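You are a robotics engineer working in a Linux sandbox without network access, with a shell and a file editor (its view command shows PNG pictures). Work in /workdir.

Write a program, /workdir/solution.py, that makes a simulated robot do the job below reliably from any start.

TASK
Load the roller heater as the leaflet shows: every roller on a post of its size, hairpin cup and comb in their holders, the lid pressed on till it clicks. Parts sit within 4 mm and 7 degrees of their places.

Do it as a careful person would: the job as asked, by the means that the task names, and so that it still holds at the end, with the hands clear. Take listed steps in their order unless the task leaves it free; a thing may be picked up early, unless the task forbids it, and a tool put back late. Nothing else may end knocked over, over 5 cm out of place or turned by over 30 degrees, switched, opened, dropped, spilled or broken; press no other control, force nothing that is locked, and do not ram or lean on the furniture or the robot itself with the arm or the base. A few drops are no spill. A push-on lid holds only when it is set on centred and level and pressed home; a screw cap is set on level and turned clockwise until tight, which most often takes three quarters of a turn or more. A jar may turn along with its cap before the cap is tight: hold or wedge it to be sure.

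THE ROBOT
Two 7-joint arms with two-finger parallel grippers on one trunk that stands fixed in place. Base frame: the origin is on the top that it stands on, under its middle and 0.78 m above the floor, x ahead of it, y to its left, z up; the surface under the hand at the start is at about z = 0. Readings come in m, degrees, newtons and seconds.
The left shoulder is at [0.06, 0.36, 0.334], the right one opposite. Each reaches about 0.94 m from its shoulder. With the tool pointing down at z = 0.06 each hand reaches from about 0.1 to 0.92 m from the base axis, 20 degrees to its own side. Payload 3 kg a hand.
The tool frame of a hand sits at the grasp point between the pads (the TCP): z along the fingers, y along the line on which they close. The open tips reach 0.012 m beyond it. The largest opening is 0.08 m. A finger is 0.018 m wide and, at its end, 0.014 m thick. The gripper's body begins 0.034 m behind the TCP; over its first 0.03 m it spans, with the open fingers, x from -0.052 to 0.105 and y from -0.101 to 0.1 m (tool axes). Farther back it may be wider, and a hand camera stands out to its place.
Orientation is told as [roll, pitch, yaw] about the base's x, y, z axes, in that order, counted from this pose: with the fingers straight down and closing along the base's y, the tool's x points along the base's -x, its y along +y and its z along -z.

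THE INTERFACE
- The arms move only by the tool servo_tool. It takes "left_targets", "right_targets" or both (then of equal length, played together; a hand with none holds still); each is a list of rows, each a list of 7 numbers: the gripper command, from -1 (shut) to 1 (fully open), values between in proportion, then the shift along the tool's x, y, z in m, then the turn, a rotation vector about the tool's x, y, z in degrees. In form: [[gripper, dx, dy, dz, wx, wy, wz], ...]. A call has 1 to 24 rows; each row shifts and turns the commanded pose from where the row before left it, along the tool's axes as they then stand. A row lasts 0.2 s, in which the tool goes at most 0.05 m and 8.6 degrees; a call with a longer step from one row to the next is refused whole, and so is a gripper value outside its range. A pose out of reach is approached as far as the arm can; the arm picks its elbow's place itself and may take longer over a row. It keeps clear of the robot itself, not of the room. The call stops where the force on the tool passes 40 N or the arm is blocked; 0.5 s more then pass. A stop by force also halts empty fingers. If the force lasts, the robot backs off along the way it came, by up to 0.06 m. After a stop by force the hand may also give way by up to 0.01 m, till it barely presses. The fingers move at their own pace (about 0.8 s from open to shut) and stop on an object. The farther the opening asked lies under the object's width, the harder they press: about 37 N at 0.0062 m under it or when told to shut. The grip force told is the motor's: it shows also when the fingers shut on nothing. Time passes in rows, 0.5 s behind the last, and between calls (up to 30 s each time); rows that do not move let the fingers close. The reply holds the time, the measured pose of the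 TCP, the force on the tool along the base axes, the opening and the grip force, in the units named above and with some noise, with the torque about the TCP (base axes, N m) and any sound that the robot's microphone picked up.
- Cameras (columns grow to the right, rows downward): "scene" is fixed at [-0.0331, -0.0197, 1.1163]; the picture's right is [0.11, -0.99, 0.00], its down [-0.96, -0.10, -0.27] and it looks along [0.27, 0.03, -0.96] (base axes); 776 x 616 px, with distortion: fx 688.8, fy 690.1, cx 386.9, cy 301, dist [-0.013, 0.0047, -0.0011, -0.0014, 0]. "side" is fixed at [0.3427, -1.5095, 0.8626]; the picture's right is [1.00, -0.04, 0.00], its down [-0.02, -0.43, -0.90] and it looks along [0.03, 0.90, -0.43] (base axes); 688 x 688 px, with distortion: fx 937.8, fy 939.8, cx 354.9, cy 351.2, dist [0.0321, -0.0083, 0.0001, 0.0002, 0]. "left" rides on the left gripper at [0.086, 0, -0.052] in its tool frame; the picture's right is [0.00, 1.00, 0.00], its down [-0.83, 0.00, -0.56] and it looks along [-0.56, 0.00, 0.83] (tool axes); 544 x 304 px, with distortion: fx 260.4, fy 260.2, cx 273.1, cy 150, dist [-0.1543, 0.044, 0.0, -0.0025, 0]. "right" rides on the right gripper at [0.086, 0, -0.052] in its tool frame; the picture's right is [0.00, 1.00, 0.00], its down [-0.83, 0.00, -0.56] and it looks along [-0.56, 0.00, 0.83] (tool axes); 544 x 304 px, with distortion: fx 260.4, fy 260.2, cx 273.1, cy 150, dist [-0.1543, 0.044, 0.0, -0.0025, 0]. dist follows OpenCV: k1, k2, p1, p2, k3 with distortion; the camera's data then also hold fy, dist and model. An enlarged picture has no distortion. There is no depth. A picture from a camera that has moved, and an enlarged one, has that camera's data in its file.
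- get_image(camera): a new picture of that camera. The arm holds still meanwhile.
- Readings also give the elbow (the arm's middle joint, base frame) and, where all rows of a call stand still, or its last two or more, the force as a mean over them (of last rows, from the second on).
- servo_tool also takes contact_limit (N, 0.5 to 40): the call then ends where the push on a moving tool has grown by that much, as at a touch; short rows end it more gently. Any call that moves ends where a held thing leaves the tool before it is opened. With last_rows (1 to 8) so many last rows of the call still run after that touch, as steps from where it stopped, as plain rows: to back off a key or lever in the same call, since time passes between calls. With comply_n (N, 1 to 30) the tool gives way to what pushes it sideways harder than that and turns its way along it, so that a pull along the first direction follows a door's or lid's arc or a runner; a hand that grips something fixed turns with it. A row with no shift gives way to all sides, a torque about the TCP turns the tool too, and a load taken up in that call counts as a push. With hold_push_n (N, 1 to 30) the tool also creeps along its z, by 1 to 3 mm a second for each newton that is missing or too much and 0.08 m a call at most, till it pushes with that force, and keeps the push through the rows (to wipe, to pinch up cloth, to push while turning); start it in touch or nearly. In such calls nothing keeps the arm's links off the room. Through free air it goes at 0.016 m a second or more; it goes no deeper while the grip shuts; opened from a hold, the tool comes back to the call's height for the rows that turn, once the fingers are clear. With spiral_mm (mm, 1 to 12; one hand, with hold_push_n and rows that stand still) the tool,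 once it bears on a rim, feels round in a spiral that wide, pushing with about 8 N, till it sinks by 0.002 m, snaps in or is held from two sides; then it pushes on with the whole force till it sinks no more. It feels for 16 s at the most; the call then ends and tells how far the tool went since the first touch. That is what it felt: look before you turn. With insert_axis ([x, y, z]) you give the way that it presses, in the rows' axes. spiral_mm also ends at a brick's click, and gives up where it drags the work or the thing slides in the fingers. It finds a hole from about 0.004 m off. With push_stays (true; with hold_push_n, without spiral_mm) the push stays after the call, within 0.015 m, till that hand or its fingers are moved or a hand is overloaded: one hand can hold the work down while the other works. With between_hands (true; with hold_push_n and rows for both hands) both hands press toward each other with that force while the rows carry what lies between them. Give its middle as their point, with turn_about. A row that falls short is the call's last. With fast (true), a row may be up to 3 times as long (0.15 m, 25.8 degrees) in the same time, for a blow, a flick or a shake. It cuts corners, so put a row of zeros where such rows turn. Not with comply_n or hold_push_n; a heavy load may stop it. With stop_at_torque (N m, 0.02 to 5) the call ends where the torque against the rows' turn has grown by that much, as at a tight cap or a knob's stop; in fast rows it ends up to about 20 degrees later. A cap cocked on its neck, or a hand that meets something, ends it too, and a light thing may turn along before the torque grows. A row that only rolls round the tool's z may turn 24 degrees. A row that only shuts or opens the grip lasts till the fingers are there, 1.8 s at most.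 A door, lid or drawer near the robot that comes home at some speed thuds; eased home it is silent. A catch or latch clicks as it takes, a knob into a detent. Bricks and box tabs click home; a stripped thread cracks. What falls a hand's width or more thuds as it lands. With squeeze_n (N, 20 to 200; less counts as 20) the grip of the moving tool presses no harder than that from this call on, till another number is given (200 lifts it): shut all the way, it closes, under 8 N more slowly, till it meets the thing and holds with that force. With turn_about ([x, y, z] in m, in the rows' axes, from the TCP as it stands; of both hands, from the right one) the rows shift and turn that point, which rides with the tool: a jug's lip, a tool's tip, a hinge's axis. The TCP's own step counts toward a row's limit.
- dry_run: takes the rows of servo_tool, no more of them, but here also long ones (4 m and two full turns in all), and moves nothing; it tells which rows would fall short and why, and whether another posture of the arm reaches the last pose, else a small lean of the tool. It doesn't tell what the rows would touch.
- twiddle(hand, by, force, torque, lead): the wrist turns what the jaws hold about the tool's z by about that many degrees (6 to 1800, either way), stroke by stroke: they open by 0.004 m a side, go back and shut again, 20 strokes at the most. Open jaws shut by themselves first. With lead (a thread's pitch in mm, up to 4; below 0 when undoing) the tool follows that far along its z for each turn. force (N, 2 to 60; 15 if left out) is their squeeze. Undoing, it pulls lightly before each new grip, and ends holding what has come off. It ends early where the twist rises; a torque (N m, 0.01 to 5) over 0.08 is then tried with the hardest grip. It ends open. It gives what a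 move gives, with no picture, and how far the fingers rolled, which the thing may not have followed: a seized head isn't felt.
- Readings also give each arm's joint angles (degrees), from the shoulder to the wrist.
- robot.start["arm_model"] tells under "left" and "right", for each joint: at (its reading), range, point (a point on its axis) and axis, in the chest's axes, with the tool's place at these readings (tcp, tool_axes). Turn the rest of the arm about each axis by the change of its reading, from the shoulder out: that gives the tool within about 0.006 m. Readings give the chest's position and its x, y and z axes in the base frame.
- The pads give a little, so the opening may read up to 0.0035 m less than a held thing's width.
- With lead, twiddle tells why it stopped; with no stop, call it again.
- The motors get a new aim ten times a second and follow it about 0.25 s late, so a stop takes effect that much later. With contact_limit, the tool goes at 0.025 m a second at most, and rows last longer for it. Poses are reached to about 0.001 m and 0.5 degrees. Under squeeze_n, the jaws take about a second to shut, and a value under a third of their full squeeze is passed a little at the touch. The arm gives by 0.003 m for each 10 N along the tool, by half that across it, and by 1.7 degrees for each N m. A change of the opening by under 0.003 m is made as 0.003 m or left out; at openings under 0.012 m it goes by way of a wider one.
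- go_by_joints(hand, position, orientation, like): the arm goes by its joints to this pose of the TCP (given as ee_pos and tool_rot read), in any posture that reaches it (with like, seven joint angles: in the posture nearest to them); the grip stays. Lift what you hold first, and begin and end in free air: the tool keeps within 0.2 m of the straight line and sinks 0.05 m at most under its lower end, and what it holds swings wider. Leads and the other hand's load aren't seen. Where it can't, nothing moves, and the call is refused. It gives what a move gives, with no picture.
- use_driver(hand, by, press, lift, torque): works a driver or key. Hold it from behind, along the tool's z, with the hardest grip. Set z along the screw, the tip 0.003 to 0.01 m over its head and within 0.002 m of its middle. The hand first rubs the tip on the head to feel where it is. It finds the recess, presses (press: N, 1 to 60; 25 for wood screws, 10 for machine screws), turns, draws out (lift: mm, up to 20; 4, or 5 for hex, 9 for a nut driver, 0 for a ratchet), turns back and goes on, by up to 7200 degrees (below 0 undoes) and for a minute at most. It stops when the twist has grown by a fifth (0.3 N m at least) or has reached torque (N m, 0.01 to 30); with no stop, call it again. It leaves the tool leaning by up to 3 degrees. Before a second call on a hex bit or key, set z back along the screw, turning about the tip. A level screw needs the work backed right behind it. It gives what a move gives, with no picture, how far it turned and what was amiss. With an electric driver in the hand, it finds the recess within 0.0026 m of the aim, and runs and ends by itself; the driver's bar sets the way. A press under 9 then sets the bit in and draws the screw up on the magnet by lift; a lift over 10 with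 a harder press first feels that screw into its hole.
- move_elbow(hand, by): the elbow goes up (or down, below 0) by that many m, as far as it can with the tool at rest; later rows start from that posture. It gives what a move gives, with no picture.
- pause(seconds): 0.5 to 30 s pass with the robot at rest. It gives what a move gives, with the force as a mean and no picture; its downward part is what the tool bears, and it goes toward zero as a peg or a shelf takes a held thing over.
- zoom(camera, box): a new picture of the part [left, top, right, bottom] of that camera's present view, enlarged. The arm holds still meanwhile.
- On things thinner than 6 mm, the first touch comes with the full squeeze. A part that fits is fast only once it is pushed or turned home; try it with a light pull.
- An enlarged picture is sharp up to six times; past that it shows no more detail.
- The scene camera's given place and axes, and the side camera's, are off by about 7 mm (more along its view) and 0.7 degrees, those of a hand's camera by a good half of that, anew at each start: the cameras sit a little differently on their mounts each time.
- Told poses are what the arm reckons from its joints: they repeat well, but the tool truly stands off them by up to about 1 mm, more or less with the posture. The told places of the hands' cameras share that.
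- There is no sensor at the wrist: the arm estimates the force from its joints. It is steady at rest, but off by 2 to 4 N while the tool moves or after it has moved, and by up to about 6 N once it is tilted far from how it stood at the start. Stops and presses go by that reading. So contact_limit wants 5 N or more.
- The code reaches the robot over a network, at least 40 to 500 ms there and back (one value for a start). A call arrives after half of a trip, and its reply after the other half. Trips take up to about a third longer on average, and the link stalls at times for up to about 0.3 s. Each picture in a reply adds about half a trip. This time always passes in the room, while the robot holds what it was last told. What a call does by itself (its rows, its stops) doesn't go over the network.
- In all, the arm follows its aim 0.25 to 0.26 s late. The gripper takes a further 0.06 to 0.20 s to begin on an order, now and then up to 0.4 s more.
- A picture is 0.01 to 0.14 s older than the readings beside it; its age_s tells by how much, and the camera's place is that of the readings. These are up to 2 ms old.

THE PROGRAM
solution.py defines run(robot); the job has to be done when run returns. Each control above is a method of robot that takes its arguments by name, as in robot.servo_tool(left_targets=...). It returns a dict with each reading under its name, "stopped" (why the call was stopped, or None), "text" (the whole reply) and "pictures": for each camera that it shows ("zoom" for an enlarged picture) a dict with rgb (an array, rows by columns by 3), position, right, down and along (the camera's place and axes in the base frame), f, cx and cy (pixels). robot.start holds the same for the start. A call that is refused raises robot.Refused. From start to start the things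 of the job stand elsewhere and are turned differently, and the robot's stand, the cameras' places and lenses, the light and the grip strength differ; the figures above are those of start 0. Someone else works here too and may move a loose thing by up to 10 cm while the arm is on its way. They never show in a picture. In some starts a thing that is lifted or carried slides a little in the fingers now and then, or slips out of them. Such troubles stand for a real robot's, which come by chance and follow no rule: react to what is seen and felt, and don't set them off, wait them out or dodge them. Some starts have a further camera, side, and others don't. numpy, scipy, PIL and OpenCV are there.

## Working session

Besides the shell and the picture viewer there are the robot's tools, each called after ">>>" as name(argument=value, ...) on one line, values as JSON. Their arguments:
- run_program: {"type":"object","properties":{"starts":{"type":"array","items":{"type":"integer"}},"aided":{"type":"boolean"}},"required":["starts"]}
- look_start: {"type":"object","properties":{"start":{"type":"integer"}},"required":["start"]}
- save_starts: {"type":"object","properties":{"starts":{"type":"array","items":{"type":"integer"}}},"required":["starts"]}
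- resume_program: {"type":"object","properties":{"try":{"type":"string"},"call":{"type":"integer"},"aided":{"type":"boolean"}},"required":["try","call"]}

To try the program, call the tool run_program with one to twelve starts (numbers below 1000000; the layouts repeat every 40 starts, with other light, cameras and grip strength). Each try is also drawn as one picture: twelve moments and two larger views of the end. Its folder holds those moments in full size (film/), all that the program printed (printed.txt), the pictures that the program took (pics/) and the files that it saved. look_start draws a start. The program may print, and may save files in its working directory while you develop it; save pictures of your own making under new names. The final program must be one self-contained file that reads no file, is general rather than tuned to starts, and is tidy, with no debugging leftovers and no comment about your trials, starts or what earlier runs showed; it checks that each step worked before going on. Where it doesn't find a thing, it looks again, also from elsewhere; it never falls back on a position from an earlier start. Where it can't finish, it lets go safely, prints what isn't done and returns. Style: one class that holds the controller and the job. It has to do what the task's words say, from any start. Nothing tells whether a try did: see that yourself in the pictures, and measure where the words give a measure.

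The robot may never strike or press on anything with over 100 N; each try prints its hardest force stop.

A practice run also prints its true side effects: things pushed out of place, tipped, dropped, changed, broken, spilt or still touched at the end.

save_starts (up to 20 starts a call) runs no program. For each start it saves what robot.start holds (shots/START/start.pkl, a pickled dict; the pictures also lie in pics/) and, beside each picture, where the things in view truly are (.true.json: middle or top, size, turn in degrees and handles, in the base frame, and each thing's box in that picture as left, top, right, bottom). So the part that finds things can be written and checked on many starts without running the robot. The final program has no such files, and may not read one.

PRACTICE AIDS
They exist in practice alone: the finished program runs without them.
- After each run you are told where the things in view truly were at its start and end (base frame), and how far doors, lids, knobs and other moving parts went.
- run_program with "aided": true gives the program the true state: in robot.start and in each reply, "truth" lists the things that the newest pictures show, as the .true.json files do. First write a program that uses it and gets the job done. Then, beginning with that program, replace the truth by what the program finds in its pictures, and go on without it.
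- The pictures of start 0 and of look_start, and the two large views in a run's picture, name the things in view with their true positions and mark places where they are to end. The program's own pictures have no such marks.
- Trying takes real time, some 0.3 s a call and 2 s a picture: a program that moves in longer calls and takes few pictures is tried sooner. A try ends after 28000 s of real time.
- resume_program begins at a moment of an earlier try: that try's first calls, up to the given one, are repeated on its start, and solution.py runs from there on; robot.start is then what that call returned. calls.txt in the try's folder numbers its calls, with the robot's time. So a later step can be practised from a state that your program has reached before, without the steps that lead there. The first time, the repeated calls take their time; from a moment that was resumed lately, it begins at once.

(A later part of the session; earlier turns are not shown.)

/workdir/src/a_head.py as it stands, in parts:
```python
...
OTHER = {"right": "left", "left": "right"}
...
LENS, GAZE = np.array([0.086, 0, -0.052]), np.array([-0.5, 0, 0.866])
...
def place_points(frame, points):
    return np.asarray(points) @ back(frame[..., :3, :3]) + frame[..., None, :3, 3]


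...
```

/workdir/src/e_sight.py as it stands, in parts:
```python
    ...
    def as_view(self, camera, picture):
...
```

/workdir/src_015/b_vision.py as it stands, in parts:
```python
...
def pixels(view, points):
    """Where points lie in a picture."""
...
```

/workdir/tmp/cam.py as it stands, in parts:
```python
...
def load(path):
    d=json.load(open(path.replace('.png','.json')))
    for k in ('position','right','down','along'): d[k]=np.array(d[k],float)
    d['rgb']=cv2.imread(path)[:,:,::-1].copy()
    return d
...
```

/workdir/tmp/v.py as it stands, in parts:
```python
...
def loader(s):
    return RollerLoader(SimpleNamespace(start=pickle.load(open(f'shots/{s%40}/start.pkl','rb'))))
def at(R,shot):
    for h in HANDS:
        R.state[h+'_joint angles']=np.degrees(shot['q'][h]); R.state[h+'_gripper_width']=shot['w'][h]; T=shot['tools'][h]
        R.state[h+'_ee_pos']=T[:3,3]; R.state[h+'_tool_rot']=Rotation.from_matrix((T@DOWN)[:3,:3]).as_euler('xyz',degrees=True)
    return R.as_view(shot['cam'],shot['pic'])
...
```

```bash
cd /workdir && cat src/d_plan.py
```

```text
    # ------------------------------------------------------------ planning grasps and placings

    def best_way(self, hands, tools, costs, opening, solids, heights, least_gap):
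        """The best way to bring a hand straight down to one of the tool poses, or None.

        Ways like those that have failed are put last."""
        tools, best, bar = np.array(tools), None, np.inf
        room = np.min([self.hand_gap(moved(tools, lift * Z), opening, solids) for lift in (0, 0.01, 0.025, 0.05)], 0)
        costs = costs + tightness(room)
        ranks = np.repeat(costs[:, None], len(hands), 1)
        for failure in self.failures:
            unlike = ((((tools - failure.goal)[:, :3]) / [0.8, 0.8, 0.8, 0.05]) ** 2).sum((1, 2))
            ranks += np.outer(4 * np.exp(-unlike), [hand == failure.hand for hand in hands])
        order = [divmod(k, len(hands)) for k in np.argsort(ranks, None, "stable") if room[k // len(hands)] > least_gap]
        for i, h in order[:500]:
            for lower, height in enumerate(heights):
                above, rank = moved(tools[i], height * Z), ranks[i, h] + 0.5 * lower
                mates = [self.joints(OTHER[hands[h]]), *PARKS] if self.load[hands[h]] else PARKS
                plan = self.approach(hands[h], tools[i], above, solids, mates, bar - rank)
                if plan:
                    best, bar = plan, plan.cost + rank - 0.2
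                    best.index, best.gap, best.cost = i, room[i], plan.cost + costs[i]
                    break
        return best

    def pick(self, thing, grasps, without=()):
        """The best way to take the thing with one of the grasps, or None."""
        if not grasps:
            return None
        frames, costs = (np.array(column) for column in zip(*grasps))
        opening = span(thing.kind, frames[0]) + 0.016
        solids = self.solids([thing, *without])
        plan = self.best_way(HANDS, thing.frame @ frames, costs, opening, solids, (0.11, 0.075, 0.05), 0.002)
        if plan:
            plan.thing, plan.grasp, plan.opening, plan.clear_of = thing, frames[plan.index], opening, None
        return plan

    def seat_frame(self, kind, index):
        return self.heater @ pose(np.add(SEATS[kind][index], HALF[kind][2] * Z))

    def free_seats(self, kind):
        taken = {thing.seat for thing in self.things if thing.kind == kind}
        return [index for index in range(len(SEATS[kind])) if index not in taken]

    def seat_choices(self, kind, grip):
        """Free seats, turns and heights of release for a held thing, with the tool's poses and their costs."""
        spins = (0, 180) if kind in FLAT else range(0, 360, 15)
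        lean = np.degrees(np.arccos(np.clip(-grip[2, 2], -1, 1)))
        choices = list(product(self.free_seats(kind), spins, RELEASE.get(kind, (0, 0.012)))) if lean < 52 else []
        tools = [moved(self.seat_frame(kind, seat), lift * Z) @ spun(spin) @ inv(grip) for seat, spin, lift in choices]
        return choices, np.array(tools), np.array([0.5 * seat + 250 * lift + lean / 12 for seat, _, lift in choices])

    def seating(self, hand):
        """The best way to bring what the hand holds to a free seat, or None."""
        thing, grip = self.load[hand].thing, self.load[hand].grip
        choices, tools, costs = self.seat_choices(thing.kind, grip)
        height = CARRY_HEIGHT - MAT_TOP - SEATS[thing.kind][0][2]
        opening = self.load[hand].breadth + 0.006
        plan = choices and self.best_way([hand], tools, costs, opening, self.solids(), (height,), 0.001)
        if plan:
            plan.seat, plan.spin, plan.lift = choices[plan.index]
        return plan

    def rated_grasps(self, thing):
        """Grasps with the cost of what follows: going to the seat, passing the thing on, or setting it down."""
        kind, solids, extras, rated = thing.kind, self.solids([thing]), {}, []
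        for grasp, cost in grasps_on(kind, thing.frame):
            grip = settled(kind, inv(grasp))
            key = tuple(np.round(grip[:3, 2:], 3).ravel())
            if key not in extras:
                _, tools, costs = self.seat_choices(kind, grip)
                room = self.hand_gap(tools, span(kind, grasp) + 0.006, solids) if len(tools) else costs
                extras[key] = min([*(costs + tightness(room))[room > 0.003],
                                   *(PASSING_COST + extra for _, extra in takeovers(kind, inv(grip))),
                                   np.inf if kind in FLAT else DETOUR_COST])
            if extras[key] < np.inf:
                rated.append((grasp, cost + extras[key]))
        return rated

    def choose(self, things):
        """A way to take one of the things, or else to take away something that is in the way."""
        choices = [(thing, self.rated_grasps(thing)) for thing in things]
        choices += [(thing, lengthwise_grasps(thing.kind, thing.frame)) for thing in things]
        best = None
        for thing, grasps in choices:
            plan = self.pick(thing, grasps)
            if plan and plan.cost < EASY:
                return plan
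            best = plan if plan and (not best or plan.cost < best.cost) else best
        for (thing, grasps), other in product(choices, self.things):
            near = apart(thing.frame, other.frame)[0] < 0.1 + HALF[other.kind][0]
            if near and other.seat is None and other is not thing and other.kind != "comb":
                extra = PASSING_COST if other.kind == "lid" else DETOUR_COST
                wanted = self.pick(thing, grasps, [other])
                if wanted and (not best or wanted.cost + extra < best.cost):
                    plan = self.pick(other, grasps_on(other.kind, other.frame))
                    if plan:
                        best, plan.clear_of, plan.cost = plan, wanted, wanted.cost + extra
        if not best:
            raise Setback(f"no way to take the {things[0].kind} part")
        return best

    def meeting(self, giver):
        """The best postures of both arms for passing the load to the other hand, or None."""
        taker, solids = OTHER[giver], self.solids()
        grasp = inv(self.load[giver].grip)
        tops = sorted(takeovers(self.load[giver].thing.kind, grasp), key=lambda top: top[1])[:8]
        choices, best = [], None
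        for top, extra in tops * (240 // max(len(tops), 1)):
            # The two tools form a V, which is headed, tilted and placed at random.
            up = -unit(grasp[:3, 2] + top[:3, 2] - 0.05 * grasp[:3, 0])
            side = unit(np.cross(up, grasp[:3, 2] - top[:3, 2]))
            vee = pose(np.zeros(3), np.column_stack([np.cross(side, up), side, up]))
            x, y, z, heading, tilt, roll = self.random.uniform([-0.07, -0.15, 0.18, 0, -30, -15],
                                                               [0.02, 0.15, 0.26, 360, 30, 15])
            frame = pose([self.mat[0, 3] + x, y, z]) @ spun(heading) @ spun(tilt, Y) @ spun(roll, X) @ inv(vee)
            if self.hand_gap(frame @ np.array([grasp, top]), 0.05, solids).min() > 0.02:
                strains = [effort(self.arms[hand], postures(self.arms[hand], frame @ tool)).min(initial=99)
                           for hand, tool in ((giver, grasp), (taker, top))]
                choices.append((sum(strains) + extra, extra, frame, top))
        for bound, extra, frame, top in sorted(choices, key=lambda choice: choice[0])[:100]:
            if bound > (best.cost - 0.3 if best else 99):
                break
            offer = self.approach(giver, frame @ grasp, frame @ grasp @ pose(-0.07 * Z), solids, [PARK])
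            take = offer and self.approach(taker, frame @ top, frame @ top @ pose(-0.07 * Z), solids, [offer.low])
            if take and (not best or offer.cost + take.cost + extra < best.cost):
                ways_out = [self.clearance(a.hand, np.linspace(a.q, PARK, 30), solids, None, 0.05, [b.low]).min()
                            for a, b in ((offer, take), (take, offer))]
                if min(ways_out) > 0.01:
                    best = SimpleNamespace(offer=offer, take=take, top=top, cost=offer.cost + take.cost + extra)
        return best

    def resting(self, hand):
        """The best way to set the load down on a free part of the mat, or None."""
        load, solids = self.load[hand], self.solids()
        kind, old = load.thing.kind, load.thing.frame
        axis = np.sign(old[2, 2]) * Z if abs(old[2, 2]) > 0.7 else unit(old[:3, 2] * [1, 1, 0])
        rest = pose(np.zeros(3), Rotation.align_vectors([axis], [old[:3, 2]])[0].as_matrix() @ old[:3, :3])
        height = HALF[kind][2] if axis[2] else HALF[kind][0]
        spots = np.array([self.mat @ pose([x, y, height]) @ rest
                          for x, y in product(np.linspace(-0.105, 0.09, 14), np.linspace(-0.39, 0.39, 40))])
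        balls = thing_spheres(kind)
        centres = place_points(spots, balls[:, :3])
        room = gap(centres, balls[:, 3], [solid for solid in solids if solid[0][2, 3] > 0])
        room = np.minimum(room, gap(centres, balls[:, 3], self.feet) - 0.05)
        room[(np.abs(place_points(inv(self.mat), centres)[..., :2]) > MAT).any((1, 2))] = 0
        if load.clear_of:
            wanted = hand_spheres(load.clear_of.opening)
            for tool in (load.clear_of.goal, moved(load.clear_of.goal, 0.04 * Z)):
                room = np.minimum(room, sphere_gap(centres, balls[:, 3], place_points(tool, wanted[:, :3]), wanted[:, 3]))
        costs = 4 * norm(spots[:, :3, 3] - old[:3, 3], axis=1) - 60 * np.minimum(room, 0.02 if kind == "lid" else 0.08)
        best = [i for i in np.argsort(costs) if room[i] > 0.008][:60]
        if not best:
            return None
        spins = [0] if kind == "lid" else range(0, 360, 30)
        frames = np.array([pose(spots[i, :3, 3]) @ spun(spin) @ pose((0, 0, 0), spots[i, :3, :3])
                           for i in best for spin in spins])
        costs = np.repeat(costs[best], len(spins))
        if not axis[2]:
            again = frames @ pose(-0.019 * Z) @ from_above(kind, frames[0])
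            costs = costs + tightness(self.hand_gap(again, 2 * height + 0.016, solids))
        heights = (0.03,) if kind == "lid" else (0.08, 0.05)
        return self.best_way([hand], frames @ inv(load.grip), costs, min(0.08, load.breadth + 0.012), solids, heights, 0.002)
```

```bash
cd /workdir && cat src/e_sight.py
```

```text
    # ------------------------------------------------------------ pictures and fitting

    def as_view(self, camera, picture):
        balls = [np.column_stack(self.body(hand, self.joints(hand), self.width(hand))[:2]) for hand in HANDS]
        told = pose(picture["position"], Rotation.from_matrix(
            np.column_stack([picture[axis] for axis in ("right", "down", "along")])).as_matrix())
        return SimpleNamespace(camera=camera, told=told, frame=told @ self.mounts[camera], white=self.whites[camera],
                               rgb=cv2.GaussianBlur(np.asarray(picture["rgb"], np.float32), (0, 0), 0.7),
                               focus=np.array([picture["f"], picture.get("fy", picture["f"])]),
                               centre=np.array([picture["cx"], picture["cy"]]), dist=picture.get("dist", np.zeros(5)),
                               robot=np.vstack(balls))

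    def look(self, camera):
        return self.as_view(camera, self.call("get_image", camera=camera)["pictures"][camera])

    def tiles(self):
        """Enlarged pictures from the scene camera that cover the mat and its surroundings."""
        whole, views = self.as_view("scene", self.robot.start["pictures"]["scene"]), []
        for spot in place_points(self.mat, [(-0.04, y, 0.03) for y in (0.39, 0.13, -0.13, -0.39)]):
            middle, half = pixels(whole, spot), 0.25 * whole.focus[0] / norm(spot - whole.frame[:3, 3])
            middle = np.clip(middle, half, np.array(whole.rgb.shape[1::-1]) - half)
            box = np.r_[middle - half, middle + half].astype(int).tolist()
            views.append(self.as_view("scene", self.call("zoom", camera="scene", box=box)["pictures"]["zoom"]))
        return views

    def peek(self, hands, targets, spins, leans, distance):
        """Takes a hand to where its camera looks at one of the targets; gives that view, or None."""
        choices = list(product(targets, spins, leans))
        tools = [viewpoint(target, distance, spin, lean) for target, spin, lean in choices]
        costs = np.array([abs(lean - leans[0]) / 15 for _, _, lean in choices])
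        plan = self.best_way(hands, tools, costs, 0.08, self.solids(), (0,), 0.02)
        if not plan:
            return None
        self.begin(plan)
        return self.look(plan.hand)

    def holder(self, thing):
        return next((hand for hand in HANDS if self.load[hand] and self.load[hand].thing is thing), None)

    def screens(self, view, thing):
        """Spheres over all that may hide the thing in a view."""
        balls = [view.robot]
        for other in self.things:
            hand = self.holder(other)
            if other is not thing:
                balls.append(placed_spheres(other.kind, self.tool(hand) @ self.load[hand].grip if hand else other.frame))
        return np.vstack(balls)

    def judge(self, thing, frame, views):
        """How well the views bear out the thing at this frame, and how much of it the best of them shows."""
        marks, seen, tinted = [], 0, thing is HEATER
        for view in views:
            edge = edge_marks(view, thing.kind, frame, 0.0014)
            used = edge.shown & edge.inside & ~hidden(view.frame[:3, 3], edge.points, self.screens(view, thing))
            marks.extend(edge.marks[used])
            seen = max(seen, used.sum() / max(edge.shown.sum(), 1))
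            for index, piece in enumerate(LOOKS[thing.kind]):
                coloured = has_colour(edge.inner[used & (edge.pieces == index)], piece.colour)
                tinted |= coloured.sum() > max(3, 0.35 * len(coloured))
        return np.mean(marks or 0) * (1 if tinted else 0.3), seen

    def fit(self, thing, frame, views, spread, reach, axes=np.eye(3), cameras=()):
        """Moves the frame until the thing's contour lies on the edges in the views.

        The spread tells how far it may shift along and turn about the axes. The mounts of the given cameras are fitted too."""
        spread = np.concatenate([spread, *(MOUNT_SPREAD[int(camera == "scene")] for camera in cameras)])
        mounts = [np.r_[self.mounts[camera][:3, 3], rotvec(self.mounts[camera][:3, :3])] for camera in cameras]
        total, screens = np.concatenate([np.zeros(6), *mounts]) / spread, [self.screens(view, thing) for view in views]
        for width in np.geomspace(reach, 0.0015, 5):
            rows, misses, noises = [], [], []
            for view, balls in zip(views, screens):
                view.frame = view.told @ self.mounts[view.camera]
                points, normals, _ = edge_matches(view, thing.kind, frame, width, balls)
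                rays, rot = points - view.frame[:3, 3], view.frame[:3, :3]
                blocks = [normals @ axes, np.cross(points - frame[:3, 3], normals) @ axes]
                for camera in cameras:
                    blocks += [-part @ rot * (camera == view.camera) for part in (normals, np.cross(rays, normals))]
                rows.append(np.hstack(blocks) * spread)
                misses.append(dot(normals, rays))
                noises.append(0.0005 + norm(rays, axis=1) / view.focus[0])
            rows, misses, noises = (np.concatenate(part) for part in (rows, misses, noises))
            change = np.zeros(len(spread))
            for scale in np.geomspace(width, width / 4, 6):
                weights = 1 / (1 + ((misses + rows @ change) / scale) ** 2) ** 2 / noises ** 2
                change = -np.linalg.solve(rows.T * weights @ rows + np.eye(len(spread)), rows.T * weights @ misses + total)
            total += change
            change *= spread
            around = pose(frame[:3, 3], axes)
            frame = around @ nudge(change[:6]) @ inv(around) @ frame
            for i, camera in enumerate(cameras, 1):
                self.mounts[camera] = self.mounts[camera] @ nudge(change[6 * i:6 * i + 6])
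            for view in views:
                view.frame = view.told @ self.mounts[view.camera]
        return frame

    def closed_end(self, thing, frame, view):
        """1 where the view shows that a roller's closed end is its frame's top, -1 where its foot, else 0."""
        eye = view.frame[:3, 3]
        side = np.sign((eye - frame[:3, 3]) @ frame[:3, 2])
        face = place_points(frame, [(x, y, side * HALF[thing.kind][2]) for x, y in product((-0.003, 0, 0.003), repeat=2)])
        rgb, inside = colours_at(view, face[None])
        facing = side * unit(eye - face[4]) @ frame[:3, 2]
        if facing < 0.3 or not inside.all() or hidden(eye, face, self.screens(view, thing)).any():
            return 0
        return side * np.sign(np.median(tint(rgb, LOOKS[thing.kind][0].colour)) - 0.18)

    def place(self, thing, frame, views, reach):
        """Fits a thing that rests near this frame: its new frame, score, how much of it shows, whether its ends are told."""
        views = [view for view in views if edge_marks(view, thing.kind, frame, 0).inside.any()]
        if not views:
            return SimpleNamespace(frame=frame, score=0, seen=0, told=False)
        frame, told = self.fit(thing, frame, views, ROLLED if thing.kind in ROLLERS else ON_GROUND, reach), 0
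        if abs(frame[2, 2]) < 0.09:
            sink = self.height_at(frame[:3, 3]) + HALF[thing.kind][0] - frame[2, 3]
            if abs(sink) < 0.006:
                frame = self.fit(thing, moved(frame, sink * Z), views, LEVEL, 0.003)
        if abs(frame[2, 2]) < 0.7:
            told = sum(self.closed_end(thing, frame, view) for view in views)
            frame = frame @ spun(180 * (told < 0), X)
        elif thing.kind in ROLLERS and frame[2, 2] > np.cos(np.radians(5)):
            frame = pose(frame[:3, 3])
        score, seen = self.judge(thing, frame, views)
        return SimpleNamespace(frame=frame, score=score, seen=seen, told=told != 0)

    # ------------------------------------------------------------ finding things

    def ground(self, kind):
        """A grid of spots on whatever a thing of this kind may rest on."""
        spots = np.stack([*np.mgrid[-0.05:0.65:0.003, -0.75:0.75:0.003], np.zeros((234, 500))], -1)
        spots[..., 2] = MAT_TOP if kind == "heater" else self.height_at(spots)
        return spots

    def missing(self, kind):
        return len(SEATS[kind]) - sum(thing.kind == kind for thing in self.things)

    def find_heater(self, views):
        ground = self.ground("heater")
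        fits = [self.place(HEATER, frame, views, 0.006) for view in views for frame in likely_frames(view, "heater", ground, 3)]
        best = max((fit for fit in fits if fit.seen > SEEN), key=lambda fit: fit.score, default=None)
        return best.frame if best and best.score > 0.5 else None

    def search(self, views):
        """Looks in the views for the things that are not known, and takes the best matches that do not overlap."""
        found = []
        for kind in filter(self.missing, SEATS):
            ground = self.ground(kind)
            frames = [frame for view in views for frame in likely_frames(view, kind, ground, self.missing(kind) + 3)]
            frames += [self.seat_frame(kind, seat) for seat in self.free_seats(kind)]
            for frame in frames:
                thing = SimpleNamespace(kind=kind, frame=frame, seat=None, told=False)
                if not self.overlaps(thing):
                    fit = self.place(thing, frame, views, 0.004)
                    thing.frame, thing.told = fit.frame, fit.told
                    found += [thing] if fit.score > FOUND / 2 else []
        while found:
            ratings = np.array([self.judge(thing, thing.frame, views) for thing in found])
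            best = (ratings[:, 0] * (ratings[:, 1] > SEEN) * (3 + ratings[:, 1])).argmax()
            if ratings[best, 0] < FOUND or ratings[best, 1] <= SEEN:
                break
            self.settle(found[best], found[best].frame)
            self.things.append(found[best])
            found = [thing for thing in found if self.missing(thing.kind) and not self.overlaps(thing)]

    def overlaps(self, thing):
        balls = placed_spheres(thing.kind, thing.frame)
        others = [other for other in self.things if not self.holder(other) and (thing.kind == "lid") == (other.kind == "lid")]
        solids = [thing_solids(other.kind, other.frame)[0] for other in others]
        return gap(balls[:, :3], balls[:, 3], solids) < -0.005 or gap(thing.frame[None, :3, 3], 0, self.surroundings()) < 0

    def settle(self, thing, frame):
        """Notes where a thing is and whether that is one of its seats."""
        thing.frame, thing.seat = frame, None
        for index in range(len(SEATS[thing.kind])):
            seat = self.seat_frame(thing.kind, index)
            square = thing.kind not in FLAT or abs(frame[:3, 0] @ seat[:3, 1]) < 0.08
            fast = thing.kind != "lid" or self.clicked
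            if norm(frame[:3, 3] - seat[:3, 3]) < 0.006 and frame[2, 2] > 0.98 and square and fast:
                thing.frame, thing.seat = seat, index

    def recheck(self, things, views):
        """Fits known things anew, and forgets and returns those that the views show to be gone."""
        gone = []
        for thing in things:
            fit = self.place(thing, thing.frame, views, 0.005)
            if fit.seen > SEEN and fit.score > FOUND - 0.1:
                self.settle(thing, fit.frame)
                thing.told |= fit.told
            elif fit.seen > SEEN + 0.2:
                gone.append(thing)
        self.things = [thing for thing in self.things if not any(thing is other for other in gone)]
        return gone

    def move_heater(self, frame):
        self.heater = frame
        for thing in self.things:
            if thing.seat is not None:
                thing.frame = self.seat_frame(thing.kind, thing.seat)

    def sight_heater(self, views):
        """Follows the heater if it has been moved."""
        fit = self.place(HEATER, self.heater, views, 0.006)
        if fit.seen > SEEN / 2 and fit.score < 0.4:
            frame = self.find_heater(self.tiles())
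            if frame is not None and apart(frame, self.heater)[0] > 0.003:
                self.move_heater(frame)
                raise Setback("the heater has been moved")
        elif fit.score > self.judge(HEATER, self.heater, views)[0] + 0.05:
            self.move_heater(fit.frame)

    def balance(self, views):
        """Sets each camera's white by the bare front of the heater."""
        plain = place_points(self.heater, [[(x, y, BASE[2]) for x in (-0.103, -0.068) for y in np.linspace(-0.12, 0.12, 9)]])
        for camera in self.whites:
            samples = (colours_at(view, plain) for view in views if view.camera == camera)
            white = np.median(np.vstack([np.ones((1, 3)), *(rgb[inside & (rgb.max(-1) < 245)] for rgb, inside in samples)]), 0)
            self.whites[camera] *= (white + 6) / (white + 6).mean()

    def prepare(self):
        """Finds the heater and the mat, and looks at the heater from several sides."""
        self.heater, self.things = None, []
        self.park(PARKS[self.setbacks % 3])
        view = self.look("scene")
        rough = self.find_heater([view])
        if rough is None:
            raise Setback("the heater is not to be seen")
        self.heater = self.fit(HEATER, rough, [view], LEVEL, 0.008, cameras=["scene"])
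        self.mat = self.fit(PAD, self.heater @ pose(0.028 * X), [view], LEVEL, 0.03)
        tiles = self.tiles()
        self.balance(tiles)
        self.search(tiles)
        views = [self.peek([hand], [self.heater[:3, 3] + 0.04 * Z], range(spin - 30, spin + 31, 20), [lean], distance)
                 for hand, (distance, spin, lean) in product(HANDS, SIDES)]
        self.calibrate(tiles, [view for view in views if view])

    def calibrate(self, tiles, views):
        """Fits the heater's place and the mounts of all cameras to the views of it."""
        found = (self.find_heater([view]) for view in views)
        heater = next((frame for frame in found if frame is not None), None)
        if heater is None:
            raise Setback("the hands' cameras do not find the heater")
        shift = heater @ inv(self.heater)
        self.heater, self.mat, self.things = moved(heater, (MAT_TOP - heater[2, 3]) * Z), shift @ self.mat, []
        self.mounts["scene"] = inv(tiles[0].told) @ shift @ tiles[0].frame
        self.balance(views)
        for reach in (0.014, 0.004):
            self.heater = self.fit(HEATER, self.heater, views + tiles, LEVEL, reach, cameras=list(self.mounts))
        self.mat = self.fit(PAD, moved(self.mat, (MAT_TOP - self.mat[2, 3]) * Z), tiles, LEVEL, 0.012)
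        if min(self.judge(HEATER, self.heater, [view for view in views if view.camera == hand])[0] for hand in HANDS) < FOUND:
            raise Setback("the cameras do not agree on the heater")
        self.prepared = True

    def survey(self):
        """Checks on everything from the scene camera; what that does not show, the hands look for."""
        views = self.tiles()
        self.sight_heater(views)
        cover = [thing for thing in self.things if thing.kind == "lid" and apart(thing.frame, self.heater)[0] < 0.12]
        self.recheck(cover or self.things, views)
        self.search(views)
        spots = place_points(self.mat, list(product((-0.2, -0.03, 0.14), (-0.48, -0.3, -0.1, 0.1, 0.3, 0.48), [0.03])))
        around = np.array(list(product((-0.06, 0, 0.06), (-0.06, 0, 0.06), [0])))
        shade = [hidden(views[0].frame[:3, 3], spot + around, views[0].robot).sum() for spot in spots]
        for spot in spots[np.argsort(np.negative(shade), kind="stable")]:
            if sum(map(self.missing, SEATS)) <= self.written_off:
                break
            view = self.peek(HANDS, [spot], range(0, 360, 30), (15, 0, 30, -15), 0.27)
            known = len(self.things)
            self.search([view] if view else [])
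            self.recheck(self.things[known:], views)
        self.written_off = sum(map(self.missing, SEATS))

    def inspect(self, thing):
        """Looks at the ends of a lying roller until it is plain which is the closed one."""
        heading = np.degrees(np.arctan2(thing.frame[1, 2], thing.frame[0, 2]))
        for spins, distance in product([(0, 180, 25, -25, 155, 205), (0, 35, -35), (180, 145, 215)], (0.22, 0.3)):
            if thing.told:
                return
            view = self.peek(HANDS, [thing.frame[:3, 3]], heading + np.array(spins), (-12, 0, -24), distance)
            if view and self.recheck([thing], [view]):
                raise Setback(f"the {thing.kind} part is not where it was")
        if not thing.told:
            raise Setback(f"the ends of a {thing.kind} roller are not to be seen")

    def sight(self, thing, views, required=True):
        """Fits the thing that is to be taken, and its neighbours, to the views from close by."""
        before = thing.frame
        fit = self.place(thing, thing.frame, views, 0.007)
        score, seen = self.judge(thing, fit.frame, views[-1:])
        if score < FOUND - 0.1 and (required or seen > SEEN) or fit.frame[:3, 2] @ before[:3, 2] < 0:
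            thing.frame = fit.frame if score > FOUND else before
            raise Setback(f"the {thing.kind} part is not as it was")
        if seen > SEEN / 2:
            thing.frame = fit.frame
        near = [other for other in self.things if other is not thing and other.seat is None
                and apart(other.frame, before)[0] < 0.1]
        if not self.setbacks and self.recheck(near, views[-1:]):
            raise Setback(f"something near the {thing.kind} part has been moved")

    def sight_load(self, hand, views):
        """Follows the load if it has slid in the fingers."""
        load, tool = self.load[hand], self.tool(hand)
        before = tool @ load.grip
        frame = self.fit(load.thing, before, views, IN_FINGERS, 0.008, tool[:3, :3])
        if self.judge(load.thing, frame, views)[0] > max(FOUND - 0.1, self.judge(load.thing, before, views)[0] + 0.05):
            load.grip = settled(load.thing.kind, inv(tool) @ frame)
```

```bash
cd /workdir && cat src/f_job.py; cat tmp/x5.py tmp/dev.py tmp/build.sh tmp/p1.py
```

```text
    # ------------------------------------------------------------ handling

    def close_on(self, hand, thing, grasp, opening):
        """Shuts the fingers and checks that they hold the thing."""
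        self.grip(hand, 0, squeeze_n=SQUEEZE.get(thing.kind, 40))
        short = span(thing.kind, grasp) - self.width(hand)
        # In a lengthwise grasp a pad may enter the roller's open end.
        if not -0.0025 < short < (0.013 if abs(grasp[2, 1]) > 0.7 else 0.0035):
            self.grip(hand, opening)
            raise Setback(f"the {hand} hand did not get hold of the {thing.kind} part")
        self.load[hand] = SimpleNamespace(thing=thing, grip=settled(thing.kind, inv(self.tool(hand)) @ thing.frame),
                                          width=self.width(hand), breadth=self.width(hand) + 2 * max(short, 0),
                                          clear_of=None, passed=False)

    def release(self, hand, room):
        """Opens the fingers by that much and goes up."""
        load, self.load[hand] = self.load[hand], None
        load.thing.frame = self.tool(hand) @ load.grip
        self.grip(hand, min(0.08, load.breadth + room))
        self.servo(hand, moved(self.tool(hand), 0.05 * Z))

    def take(self, plan):
        """Looks at the thing from close by, grips it and lifts it."""
        hand, thing = plan.hand, plan.thing
        self.clicked = False
        self.grip(hand, plan.opening)
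        self.begin(plan)
        views = [self.look(hand)]
        self.sight(thing, views, required=False)
        if not self.reachable(hand, thing.frame @ plan.grasp):
            raise Setback(f"the {hand} hand does not reach the {thing.kind} part")
        self.move(hand, moved(thing.frame @ plan.grasp, 0.04 * Z))
        self.sight(thing, views + [self.look(hand)])
        goal = thing.frame @ plan.grasp
        if self.hand_gap(goal, plan.opening, self.solids([thing])) < 0:
            raise Setback(f"no room for the fingers at the {thing.kind} part")
        self.move(hand, moved(goal, 0.025 * Z))
        if self.servo(hand, goal, step=0.009, contact_limit=10):
            if apart(self.tool(hand), goal)[0] > 0.004:
                raise Setback(f"the {hand} hand met something on its way to the {thing.kind} part")
            self.move(hand, moved(self.tool(hand), 0.001 * Z))
        self.close_on(hand, thing, plan.grasp, plan.opening)
        self.load[hand].clear_of = plan.clear_of
        height = 0.03 if thing.kind == "lid" and plan.clear_of else plan.above[2, 3] - plan.goal[2, 3]
        self.move(hand, moved(goal, height * Z))

    def hand_over(self, meeting):
        """Passes the load to the other hand, which takes it by its top."""
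        giver, taker = meeting.offer.hand, meeting.take.hand
        load = self.load[giver]
        opening = span(load.thing.kind, meeting.top) + 0.016
        self.arrange(giver, meeting.offer.low, PARK)
        self.grip(taker, opening)
        self.travel(taker, meeting.take.q)
        try:
            self.sight_load(giver, [self.look(taker), self.look(giver)])
            load.thing.frame = self.tool(giver) @ load.grip
            goal = load.thing.frame @ meeting.top
            self.move(taker, goal @ pose(-0.03 * Z))
            self.check_load(giver)
            self.move(taker, goal, contact_limit=10)
            self.close_on(taker, load.thing, meeting.top, opening)
        except Setback:
            self.servo(taker, meeting.take.above)
            raise
        self.load[giver], self.load[taker].passed = None, True
        self.grip(giver, load.breadth + 0.016)
        self.move(giver, meeting.offer.above)
        self.servo(taker, goal @ pose(-0.03 * Z))
        self.travel(giver, PARK)

    def set_down(self, hand):
        plan = self.resting(hand)
        if not plan:
            raise Setback(f"no free place for the {self.load[hand].thing.kind} part")
        self.begin(plan)
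        self.move(hand, moved(plan.goal, 0.015 * Z))
        self.servo(hand, moved(plan.goal, -0.004 * Z), step=0.005, contact_limit=6)
        self.release(hand, 0.012)

    def seat(self, plan):
        """Lowers the load into its seat until it rests there, and lets it go."""
        hand, load = plan.hand, self.load[plan.hand]
        kind = load.thing.kind
        self.begin(plan)
        view = self.look(hand)
        self.sight_heater([view])
        self.sight_load(hand, [view])
        goal = self.seat_frame(kind, plan.seat) @ spun(plan.spin) @ inv(load.grip)
        self.move(hand, moved(goal, (self.tool(hand)[2, 3] - goal[2, 3]) * Z))
        self.servo(hand, moved(goal, (ENTRY.get(kind, 0.044) + 0.008) * Z), contact_limit=7)
        self.clicked = False
        self.servo(hand, moved(goal, (plan.lift or -0.004) * Z), step=0.005, contact_limit=7)
        left = self.tool(hand)[2, 3] - goal[2, 3] - plan.lift
        if left > 0.006:
            raise Setback(f"the {kind} part stopped {left * 1000:.0f} mm above its seat")
        if kind == "lid":
            self.press_home(hand)
        load.thing.seat = plan.seat
        self.release(hand, 0.006)
        load.thing.frame = self.seat_frame(kind, plan.seat)

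    def press_home(self, hand):
        """Presses the lid down, harder and harder, until it clicks."""
        for force in (12, 18, 24, 30, 30):
            if not self.clicked:
                self.call("servo_tool", **{hand + "_targets": self.rows(hand, self.aim[hand], 1) * 7}, hold_push_n=force)
                self.aim[hand] = self.tool(hand)
        if not self.clicked:
            self.servo(hand, moved(self.tool(hand), -0.014 * Z), step=0.001)
        if not self.clicked:
            raise Setback("the lid did not click")

    def deliver(self, hand):
        """Takes the next step with what the hand holds."""
        load = self.load[hand]
        plan = not load.clear_of and self.seating(hand)
        easy = plan and plan.cost < EASY
        meeting = not (easy or load.clear_of or load.passed) and self.meeting(hand)
        if meeting:
            self.hand_over(meeting)
        elif plan and (plan.cost < EASY + DETOUR_COST or load.thing.kind in FLAT):
            self.seat(plan)
        else:
            self.set_down(hand)

    def recover(self, setback):
        """Notes what has failed and lifts a hand that is down among the things."""
        print(f"Setback: {setback}")
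        self.setbacks += 1
        self.failures += [self.attempt] if self.attempt else []
        for hand in HANDS:
            tool, load = self.tool(hand), self.load[hand]
            lowest = (tool @ load.grip)[2, 3] - HALF[load.thing.kind][2] if load else tool[2, 3] - 0.02
            if lowest < CARRY_HEIGHT - 0.005:
                with suppress(Setback):
                    self.servo(hand, moved(tool, (CARRY_HEIGHT - lowest) * Z))

    def park(self, posture=PARK):
        for hand in sorted(HANDS, key=lambda hand: self.tool(hand)[2, 3]):
            self.travel(hand, posture)

    # ------------------------------------------------------------ the job

    def step(self):
        """Does the next step of the job; tells whether there was one."""
        self.attempt = None
        if not self.prepared:
            self.prepare()
        for hand in HANDS:
            if self.load[hand]:
                self.deliver(hand)
                return True
        self.park()
        self.survey()
        kind = next((thing.kind for kind in SEATS for thing in self.things if thing.kind == kind and thing.seat is None), None)
        if kind is None:
            return False
        loose = [thing for thing in self.things if thing.kind == kind and thing.seat is None]
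        standing = [thing for thing in loose if thing.frame[2, 2] > 0.7]
        if not standing:
            loose = [loose[self.setbacks % len(loose)]]
            self.inspect(loose[0])
        self.take(self.choose(standing or loose))
        return True

    def let_go(self):
        """Sets down whatever a hand still holds and takes both hands away."""
        for hand in HANDS:
            try:
                if self.load[hand]:
                    self.set_down(hand)
                self.travel(hand, PARK)
            except Setback as setback:
                print(f"Setback: {setback}")

    def run(self):
        for hand in HANDS:
            self.servo(hand, moved(self.tool(hand), [-0.08, 0, 0.1]), 0.045)
        seated = 0
        while self.setbacks < 8 and self.state["time_s"] < TIME_LIMIT:
            try:
                if not self.step():
                    break
            except Setback as setback:
                self.recover(setback)
            if sum(thing.seat is not None for thing in self.things) > seated:
                seated, self.setbacks, self.failures = seated + 1, 0, []
        self.let_go()
        undone = [f"{kind} ({len(self.free_seats(kind))})" for kind in SEATS if self.free_seats(kind)]
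        print("Not loaded: " + ", ".join(undone) if undone else "The heater is loaded and its lid has clicked.")


def run(robot):
    RollerLoader(robot).run()

import time, pickle, traceback
np.set_printoptions(precision=4,suppress=True,linewidth=200)
def dl(a,b): return np.round(np.r_[(a[:3,3]-b[:3,3])*1000],1)
class Dev(RollerLoader):
    tag=''; truth=None; refused=0
    def call(self, control, **a):
        if self.state['time_s']>1700 or self.n>1200: raise RuntimeError('watchdog')
        try: r=super().call(control,**a)
        except Setback as e:
            self.n+=0; self.refused+=1; print('  REFUSED',a.get('hand'),a.get('position'),str(e)[:150])
            if self.refused>300: raise RuntimeError('watchdog')
            raise
        h=a.get('hand') or ('left' if 'left_targets' in a else 'right' if 'right_targets' in a else None)
        o={k:v for k,v in a.items() if 'targets' not in k and k not in('like','position','orientation','hand')}
        self.n+=1
        if control in('zoom','get_image'):
            cam=a['camera']; self.truth=r.get('truth') or self.truth
            self.shots.append(dict(tag=self.tag,cam=cam,pic=r['pictures']['zoom' if control=='zoom' else cam],truth=r.get('truth'),tools={h:self.tool(h) for h in HANDS},q={h:self.joints(h) for h in HANDS},w={h:self.width(h) for h in HANDS},loads={h:(l.thing.kind,l.grip) for h,l in self.load.items() if l},things=[dict(vars(t)) for t in self.things],heater=self.heater,mat=self.mat,mounts=dict(self.mounts),whites={k:v.copy() for k,v in self.whites.items()}))
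            if control!='zoom': print('  SNAP',len(self.shots)-1,cam,self.tag)
        elif control=='dry_run': pass
        elif h and (control!='go_by_joints' or r['stopped']): print(f"  #{self.n} {control[:5]} {h[0]} {o} t={r['time_s']} p={r[h+'_ee_pos']} rot={r[h+'_tool_rot']} F={r[h+'_contact_force']} T={r[h+'_wrist_torque']} w={r[h+'_gripper_width']} g={r[h+'_grasp_force']} stop={r['stopped']}",[l for l in r['text'].split('\n') if 'heard' in l.lower()])
        return r
    def err(self,t,f=None):
        f=t.frame if f is None else f
        if not self.truth: return ''
        c=[x for x in from_truth(self.truth)[1] if x.kind==t.kind]
        return dl(f,min(c,key=lambda x:apart(x.frame,f)[0]).frame) if c else 'unseen'
    def survey(self):
        self.tag='survey'; n=len(self.shots); super().survey()
        print('SURVEY shots',n,len(self.shots)-1,'missing',{k:self.missing(k) for k in SEATS if self.missing(k)},'seated',sum(t.seat is not None for t in self.things))
    def calibrate(self,a,b):
        super().calibrate(a,b); print('CALIB',len(b),self.heater[:3,3],np.degrees(rotvec(self.heater[:3,:3])),'mat',(inv(self.heater)@self.mat)[:3,3],self.whites)
    def move_heater(self,f): print('HEATER MOVES',dl(f,self.heater),apart(f,self.heater)[1]); super().move_heater(f)
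    def inspect(self,t): self.tag='inspect'; super().inspect(t)
    def recheck(self,things,views):
        g=super().recheck(things,views)
        for t in g: print('  GONE',t.kind,t.frame[:3,3],t.seat,vars(self.place(t,t.frame,views,.005)).get('score'),'err',self.err(t))
        return g
    def sight(self,t,views,required=True):
        b=t.frame; super().sight(t,views,required); print('  SIGHT',t.kind,'moved',dl(t.frame,b),'err',self.err(t),np.round(self.judge(t,t.frame,views[-1:]),2))
    def sight_load(self,h,views):
        l=self.load[h]; g=l.grip; super().sight_load(h,views); f=self.tool(h)@l.grip
        print('  LOAD',l.thing.kind,'slid',dl(l.grip,g),round(apart(l.grip,g)[1],1),'err',self.err(l.thing,f),np.round(self.judge(l.thing,f,views),2))
    def take(self,p):
        print('TAKE',p.thing.kind,p.thing.frame[:3,3],'lying' if abs(p.thing.frame[2,2])<.7 else '',p.hand,round(p.cost,1),round(p.gap,4),'aside' if p.clear_of else ''); self.tag='take '+p.thing.kind; super().take(p)
    def seat(self,p):
        print('SEAT',p.hand,p.seat,p.lift,round(p.cost,1),round(p.gap,4)); self.tag='seat '+self.load[p.hand].thing.kind; super().seat(p)
    def set_down(self,h): print('SETDOWN'); super().set_down(h)
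    def hand_over(self,m): print('MEET'); self.tag='meet'; super().hand_over(m)
def run(robot):
    import sys; sys.stdout=open('log.txt','w',buffering=1)
    d=Dev(robot); d.shots=[]; d.n=0
    try: MAIN(d)
    except Exception: traceback.print_exc(file=sys.stdout)
    finally:
        sys.stdout=sys.__stdout__; pickle.dump(d.shots,open('shots.pkl','wb'))
        L=open('log.txt').read().splitlines(); print('\n'.join(l[:160] for l in L if l.startswith(('Setback','Not','The','Trace')) or 'Error' in l))
KINDS={'large hair roller':'large','medium hair roller':'medium','small hair roller':'small','hairpin cup':'cup','setting comb':'comb','clear heater lid':'lid'}
def from_truth(truth):
    things=[]; heater=None
    for t in truth:
        if t['name']=='roller heater': heater=pose([t['centre'][0],t['centre'][1],MAT_TOP])@spun(t['yaw']+90)
        if t['name'] not in KINDS: continue
        k=KINDS[t['name']]; c=np.array(t['centre'],float)
        if t['tilt']>45:
            a=np.radians(t['yaw']+90); f=along_axis(c,np.array([np.cos(a),np.sin(a),0]))
        elif k=='lid': f=pose(c-0.010*Z)@spun(t['yaw']+90)
        elif k=='comb': f=pose(c)@spun(t['yaw']+90)
        else: f=pose(c)
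        things.append(SimpleNamespace(kind=k,frame=f,seat=None))
    return heater,things
cd /workdir; cat src/*.py tmp/dev.py tmp/x5.py tmp/$1.py > solution.py; python -c "import ast;ast.parse(open('solution.py').read())"
import re
def sub(f,a,b,n=1):
    s=open('src/'+f).read(); assert s.count(a)>=1,(f,a); assert n==0 or s.count(a)==n,(f,a,s.count(a)); open('src/'+f,'w').write(s.replace(a,b))
A,B,C,D,E,F='a_head.py b_vision.py c_motion.py d_plan.py e_sight.py f_job.py'.split()
```

```bash
cd /workdir && cat tmp/g8.py tmp/g6.py tmp/t3.py tmp/show.py; ls runs | tail -12; grep -nE "SNAP.*meet" runs/016_start41/log.txt runs/016_start66/log.txt| head -20
```

```text
exec(open('tmp/v.py').read())
out=[]
col={0:(255,255,255),1:(255,0,255),2:(255,128,0),3:(0,255,255),4:(255,255,0),5:(255,0,0),6:(0,0,255),7:(0,255,0)}
for s,cam in [(int(a.split(':')[0]),a.split(':')[1]) for a in sys.argv[1:]]:
    R=loader(s); P=R.robot.start['pictures']
    R.mounts['side']=np.eye(4); R.whites['side']=np.ones(3); v=R.as_view(cam,P[cam]); im=P[cam]['rgb'][:,:,::-1].copy()
    k=900/im.shape[1]; im=cv2.resize(im,None,fx=k,fy=k)
    for h in HANDS:
        c,rad,l=R.body(h,R.joints(h),.08)
        for p,r,li,cc in zip(pixels(v,c),rad,l,c):
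            if r>.02 and abs(p).max()<2000: cv2.circle(im,tuple(((p+.5)*k).astype(int).tolist()),int(k*r*v.focus[0]/((cc-v.frame[:3,3])@v.frame[:3,2])),col[li],1)
    o=np.zeros((900,900,3),np.uint8); o[:min(900,len(im))]=im[:900]; out.append(o)
cv2.imwrite('tmp/m0.png',np.hstack(out))
print({h:np.degrees(R.arms[h].limits).T for h in HANDS})
exec(open('tmp/v.py').read())
def T(p,r): return pose(p,Rotation.from_euler('xyz',r,degrees=True).as_matrix())@DOWN
def probe(run,i,h,p,r,w):
    R=loader(int(run.split('start')[1])); S=pickle.load(open(f'runs/{run}/shots.pkl','rb')); sh=S[i]; at(R,sh); print(run,sh['tag'])
    R.heater,R.mat,R.things=sh['heater'],sh['mat'],[SimpleNamespace(**t) for t in sh['things']]
    A=R.arms[h]; tool=T(p,r); q=follow(A,R.joints(h),tool)[-1]; c,rad,l=R.body(h,q,w)
    t=min(R.things,key=lambda t:apart(t.frame,tool)[0])
    for i,s in enumerate(R.solids([t])):
        g=np.array([gap(c[k][None],rad[k],[s]) for k in range(len(c))]); g[l<3]=1
        if g.min()<.015: k=g.argmin(); print('  ',i,s[0][:3,3]*100,s[1]*100,'gap',round(g.min()*1000),'link',l[k],(inv(tool)@np.r_[c[k],1])[:3]*1000)
    o,orad,ol=R.body(OTHER[h],R.joints(OTHER[h]),.04); d=cdist(c,o)-rad[:,None]-orad; a,b=np.unravel_index(d.argmin(),d.shape); print('   other',round(d.min()*1000),l[a],ol[b],np.degrees(q).round())
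    return R
probe('016_start44',114,'left',[0.1986, 0.276, 0.0479],[0.2, 48.0, -90.0],.02)
probe('016_start41',40,'left',[0.1916, -0.3847, 0.0748],[0.1, -34.8, -165.1],.056)
probe('016_start66',64,'left',[0.1845, -0.2305, 0.0213],[11.9, -1.6, 178.4],.048)
probe('016_start66',70,'left',[0.1846, -0.2287, 0.0229],[-12.6, 17.3, -5.2],.048)
probe('016_start62',48,'left',[0.1168, -0.2205, 0.0245],[-1.4, -17.7, -91.2],.078)
import sys,json,pickle,time,glob
exec(''.join(open(f).read() for f in sorted(glob.glob('src/*.py')))); exec(open('tmp/dev.py').read())
np.set_printoptions(precision=3,suppress=True,linewidth=170)
class Off(RollerLoader):
    def setq(self,h,q):
        self.state[h+'_joint angles']=np.degrees(q); T=tool_pose(self.arms[h],q); self.state[h+'_ee_pos']=T[:3,3]
        self.state[h+'_tool_rot']=Rotation.from_matrix((T@DOWN)[:3,:3]).as_euler('xyz',degrees=True); self.aim[h]=T
    def travel(self,h,g):
        if np.abs(g-self.joints(h)).max()<.03: return
        try:
            st=self.route(h,g,.02)
            if not st: self.log.append("[tight]"); st=self.route(h,g,.006)
            if not st: raise Setback("noway")
        except Setback:
            q=np.array([self.joints(h),g]); print('NOWAY',h,self.load[h] and self.load[h].thing.kind,np.degrees(q).round(),self.clearance(h,q,self.solids(),self.load[h]),limit_room(self.arms[h],q),tool_pose(self.arms[h],q)[:,:3,3],np.degrees(self.joints(OTHER[h])).round())
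            raise
        L=np.linalg.norm(np.diff([self.joints(h)]+st,axis=0),axis=1).sum(); D=np.linalg.norm(g-self.joints(h))
        if L>D+1.5: self.log.append(f'[long {len(st)} {L:.1f}/{D:.1f}]')
        self.setq(h,g)
    def servo(self,h,goal,step=0,**o):
        p=follow(self.arms[h],self.joints(h),goal)
        if p is None: return 'unreachable'
        self.setq(h,p[-1])
    def grip(self,h,o,**k):
        self.opening[h]=o; self.state[h+'_gripper_width']=o or self.w
    def close_on(self,h,t,g,o): self.w=span(t.kind,g); super().close_on(h,t,g,o)
    def reachable(self,*a): return True
    def look(self,*a): pass
    def sight(self,*a,**k): pass
    sight_load=sight_heater=inspect=survey=prepare=press_home=sight
    def take(self,p):
        self.log.append(f"\n  {p.thing.kind} {p.thing.frame[:2,3]} {'LY' if abs(p.thing.frame[2,2])<.7 else ''} {'ASIDE' if p.clear_of else ''} "+d(p)+(f' off {p.grasp[:3,3]}' if p.thing.kind=='comb' or abs(p.thing.frame[2,2])<.7 else '')); super().take(p)
    def seat(self,p): self.log.append(f'| seat lift {p.lift} '+d(p)); super().seat(p)
    def hand_over(self,m): self.log.append(f'\n      MEET {m.cost:.1f} {m.offer.goal[:3,3]} {m.offer.goal[:3,2]} {np.degrees(m.offer.low).round().astype(int).tolist()} {np.degrees(m.take.low).round().astype(int).tolist()}'); super().hand_over(m)
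    def set_down(self,h):
        t=self.load[h].thing; super().set_down(h); t.frame[2,3]+=.004; self.log.append(f'| SETDOWN {t.frame[:3,3]}')
def make(s):
    st=pickle.load(open(f'shots/{s}/start.pkl','rb')); R=Off(SimpleNamespace(start=st)); R.log=[]
    R.heater,R.things=from_truth(json.load(open(f'shots/{s}/pics/000_scene.true.json'))['things']); R.mat=R.heater@pose([.03,0,0])
    return R
def d(p): return f"{p.hand[0]} c{p.cost:.1f} gap {p.gap*1000:.0f} room {p.room*1000:.0f} lean {np.degrees(np.arccos(min(1,-p.goal[2,2]))):.0f}"
if __name__=='__main__':
  flip=int(sys.argv[1]); full=int(sys.argv[2])
  for s in map(int,sys.argv[3:]):
    R=make(s); t0=time.time()
    for t in R.things:
        if flip and abs(t.frame[2,2])<.7: t.frame=t.frame@spun(180,X)
    R.run(); lines=' '.join(R.log).split('\n')
    if full==2: lines=[l for l in lines if any(k in l for k in ('long','SETDOWN')) and 'lid' not in l or any(float(x)>8 for x in __import__('re').findall(r'(?: c|MEET )([\d.]+)',l)) and 'lid' not in l]
    if not full: lines=[l for l in lines if any(k in l for k in ('LY','ASIDE','MEET','comb','long','SETDOWN')) or 'lean 0' not in l.split('|')[0]]
    print(s,'seated',sum(t.seat is not None for t in R.things),'t %.0f'%(time.time()-t0),'\n'.join(lines),flush=True)
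import sys,pickle,cv2,numpy as np
S=pickle.load(open(sys.argv[1]+'/shots.pkl','rb')); cols=int(sys.argv[2]); out=[]
if len(sys.argv)==3:
    print([(i,s['tag']) for i,s in enumerate(S)]); sys.exit()
for i in map(int,sys.argv[3:]):
    im=cv2.resize(S[i]['pic']['rgb'][:,:,::-1],(544,304)).copy(); cv2.putText(im,f"{i} {S[i]['tag']}",(3,14),0,.5,(0,255,255)); out.append(im)
while len(out)%cols: out.append(out[0]*0)
cv2.imwrite('tmp/m0.png',np.vstack([np.hstack(out[i:i+cols]) for i in range(0,len(out),cols)]))
013_start17
013_start21
014_start1
014_start22
014_start26
014_start5
015_start22
015_start5
016_start41
016_start44
016_start62
016_start66
runs/016_start41/log.txt:132:  SNAP 61 right meet
runs/016_start41/log.txt:133:  SNAP 62 left meet
runs/016_start66/log.txt:174:  SNAP 77 left meet
runs/016_start66/log.txt:175:  SNAP 78 right meet
```

```bash
cd /workdir && cat tmp/v.py && cat > tmp/g9.py <<'E'
exec(open('tmp/v.py').read())
out=[]
for run,i in [a.split(':') for a in sys.argv[1:]]:
    R=loader(int(run.split('start')[1])); S=pickle.load(open(f'runs/{run}/shots.pkl','rb')); sh=S[int(i)]; at(R,sh)
    v=R.as_view(sh['cam'],sh['pic']); k=2; im=cv2.resize(sh['pic']['rgb'][:,:,::-1],None,fx=k,fy=k,interpolation=cv2.INTER_CUBIC)
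    T=sh['tools'][OTHER[sh['cam']]]
    look=np.array([-.56,0,.83]); up=np.array([.83,0,.56])
    C=np.array([LENS+a*.018*up+b*.021*Y+c*.009*look for a in(-1,1) for b in (-1,1) for c in (-1,1)])
    P=(pixels(v,place_points(T,C))+.5)*k
    for a in range(8):
        for b in range(a):
            if bin(a^b).count('1')==1: cv2.line(im,tuple(P[a].astype(int).tolist()),tuple(P[b].astype(int).tolist()),(0,255,0),1)
    out.append(im)
cv2.imwrite('tmp/m0.png',np.vstack(out))
E
python tmp/g9.py 016_start41:61 016_start41:62 016_start66:77
```

```text
import sys,json,pickle,time,glob
exec(''.join(open(f).read() for f in sorted(glob.glob('src/*.py')))); exec(open('tmp/dev.py').read())
np.set_printoptions(precision=2,suppress=True,linewidth=190)
def loader(s):
    return RollerLoader(SimpleNamespace(start=pickle.load(open(f'shots/{s%40}/start.pkl','rb'))))
def at(R,shot):
    for h in HANDS:
        R.state[h+'_joint angles']=np.degrees(shot['q'][h]); R.state[h+'_gripper_width']=shot['w'][h]; T=shot['tools'][h]
        R.state[h+'_ee_pos']=T[:3,3]; R.state[h+'_tool_rot']=Rotation.from_matrix((T@DOWN)[:3,:3]).as_euler('xyz',degrees=True)
    return R.as_view(shot['cam'],shot['pic'])
def draw(view,items,k=2,R=None):
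    im=cv2.resize(np.clip(view.rgb[:,:,::-1]*1.2,0,255).astype(np.uint8),None,fx=k,fy=k,interpolation=cv2.INTER_CUBIC)
    for t,f in items:
        e=edge_marks(view,t.kind,f,.0014); hid=hidden(view.frame[:3,3],e.points,R.screens(view,t)) if R else e.shown*False
        for p,m,h in zip(pixels(view,e.points[e.shown]),e.marks[e.shown],hid[e.shown]):
            if abs(p).max()<3000: cv2.circle(im,tuple(int(v) for v in (((p+.5)*k-.5)*8)),10,(255,128,0) if h else (0,255,0) if m>.5 else (0,0,255),-1,cv2.LINE_AA,3)
    return im
def delta(a,b): return np.r_[(a[:3,3]-b[:3,3])*1000,np.degrees(rotvec(a[:3,:3]@b[:3,:3].T))]
HEAT=SimpleNamespace(kind='heater')
```

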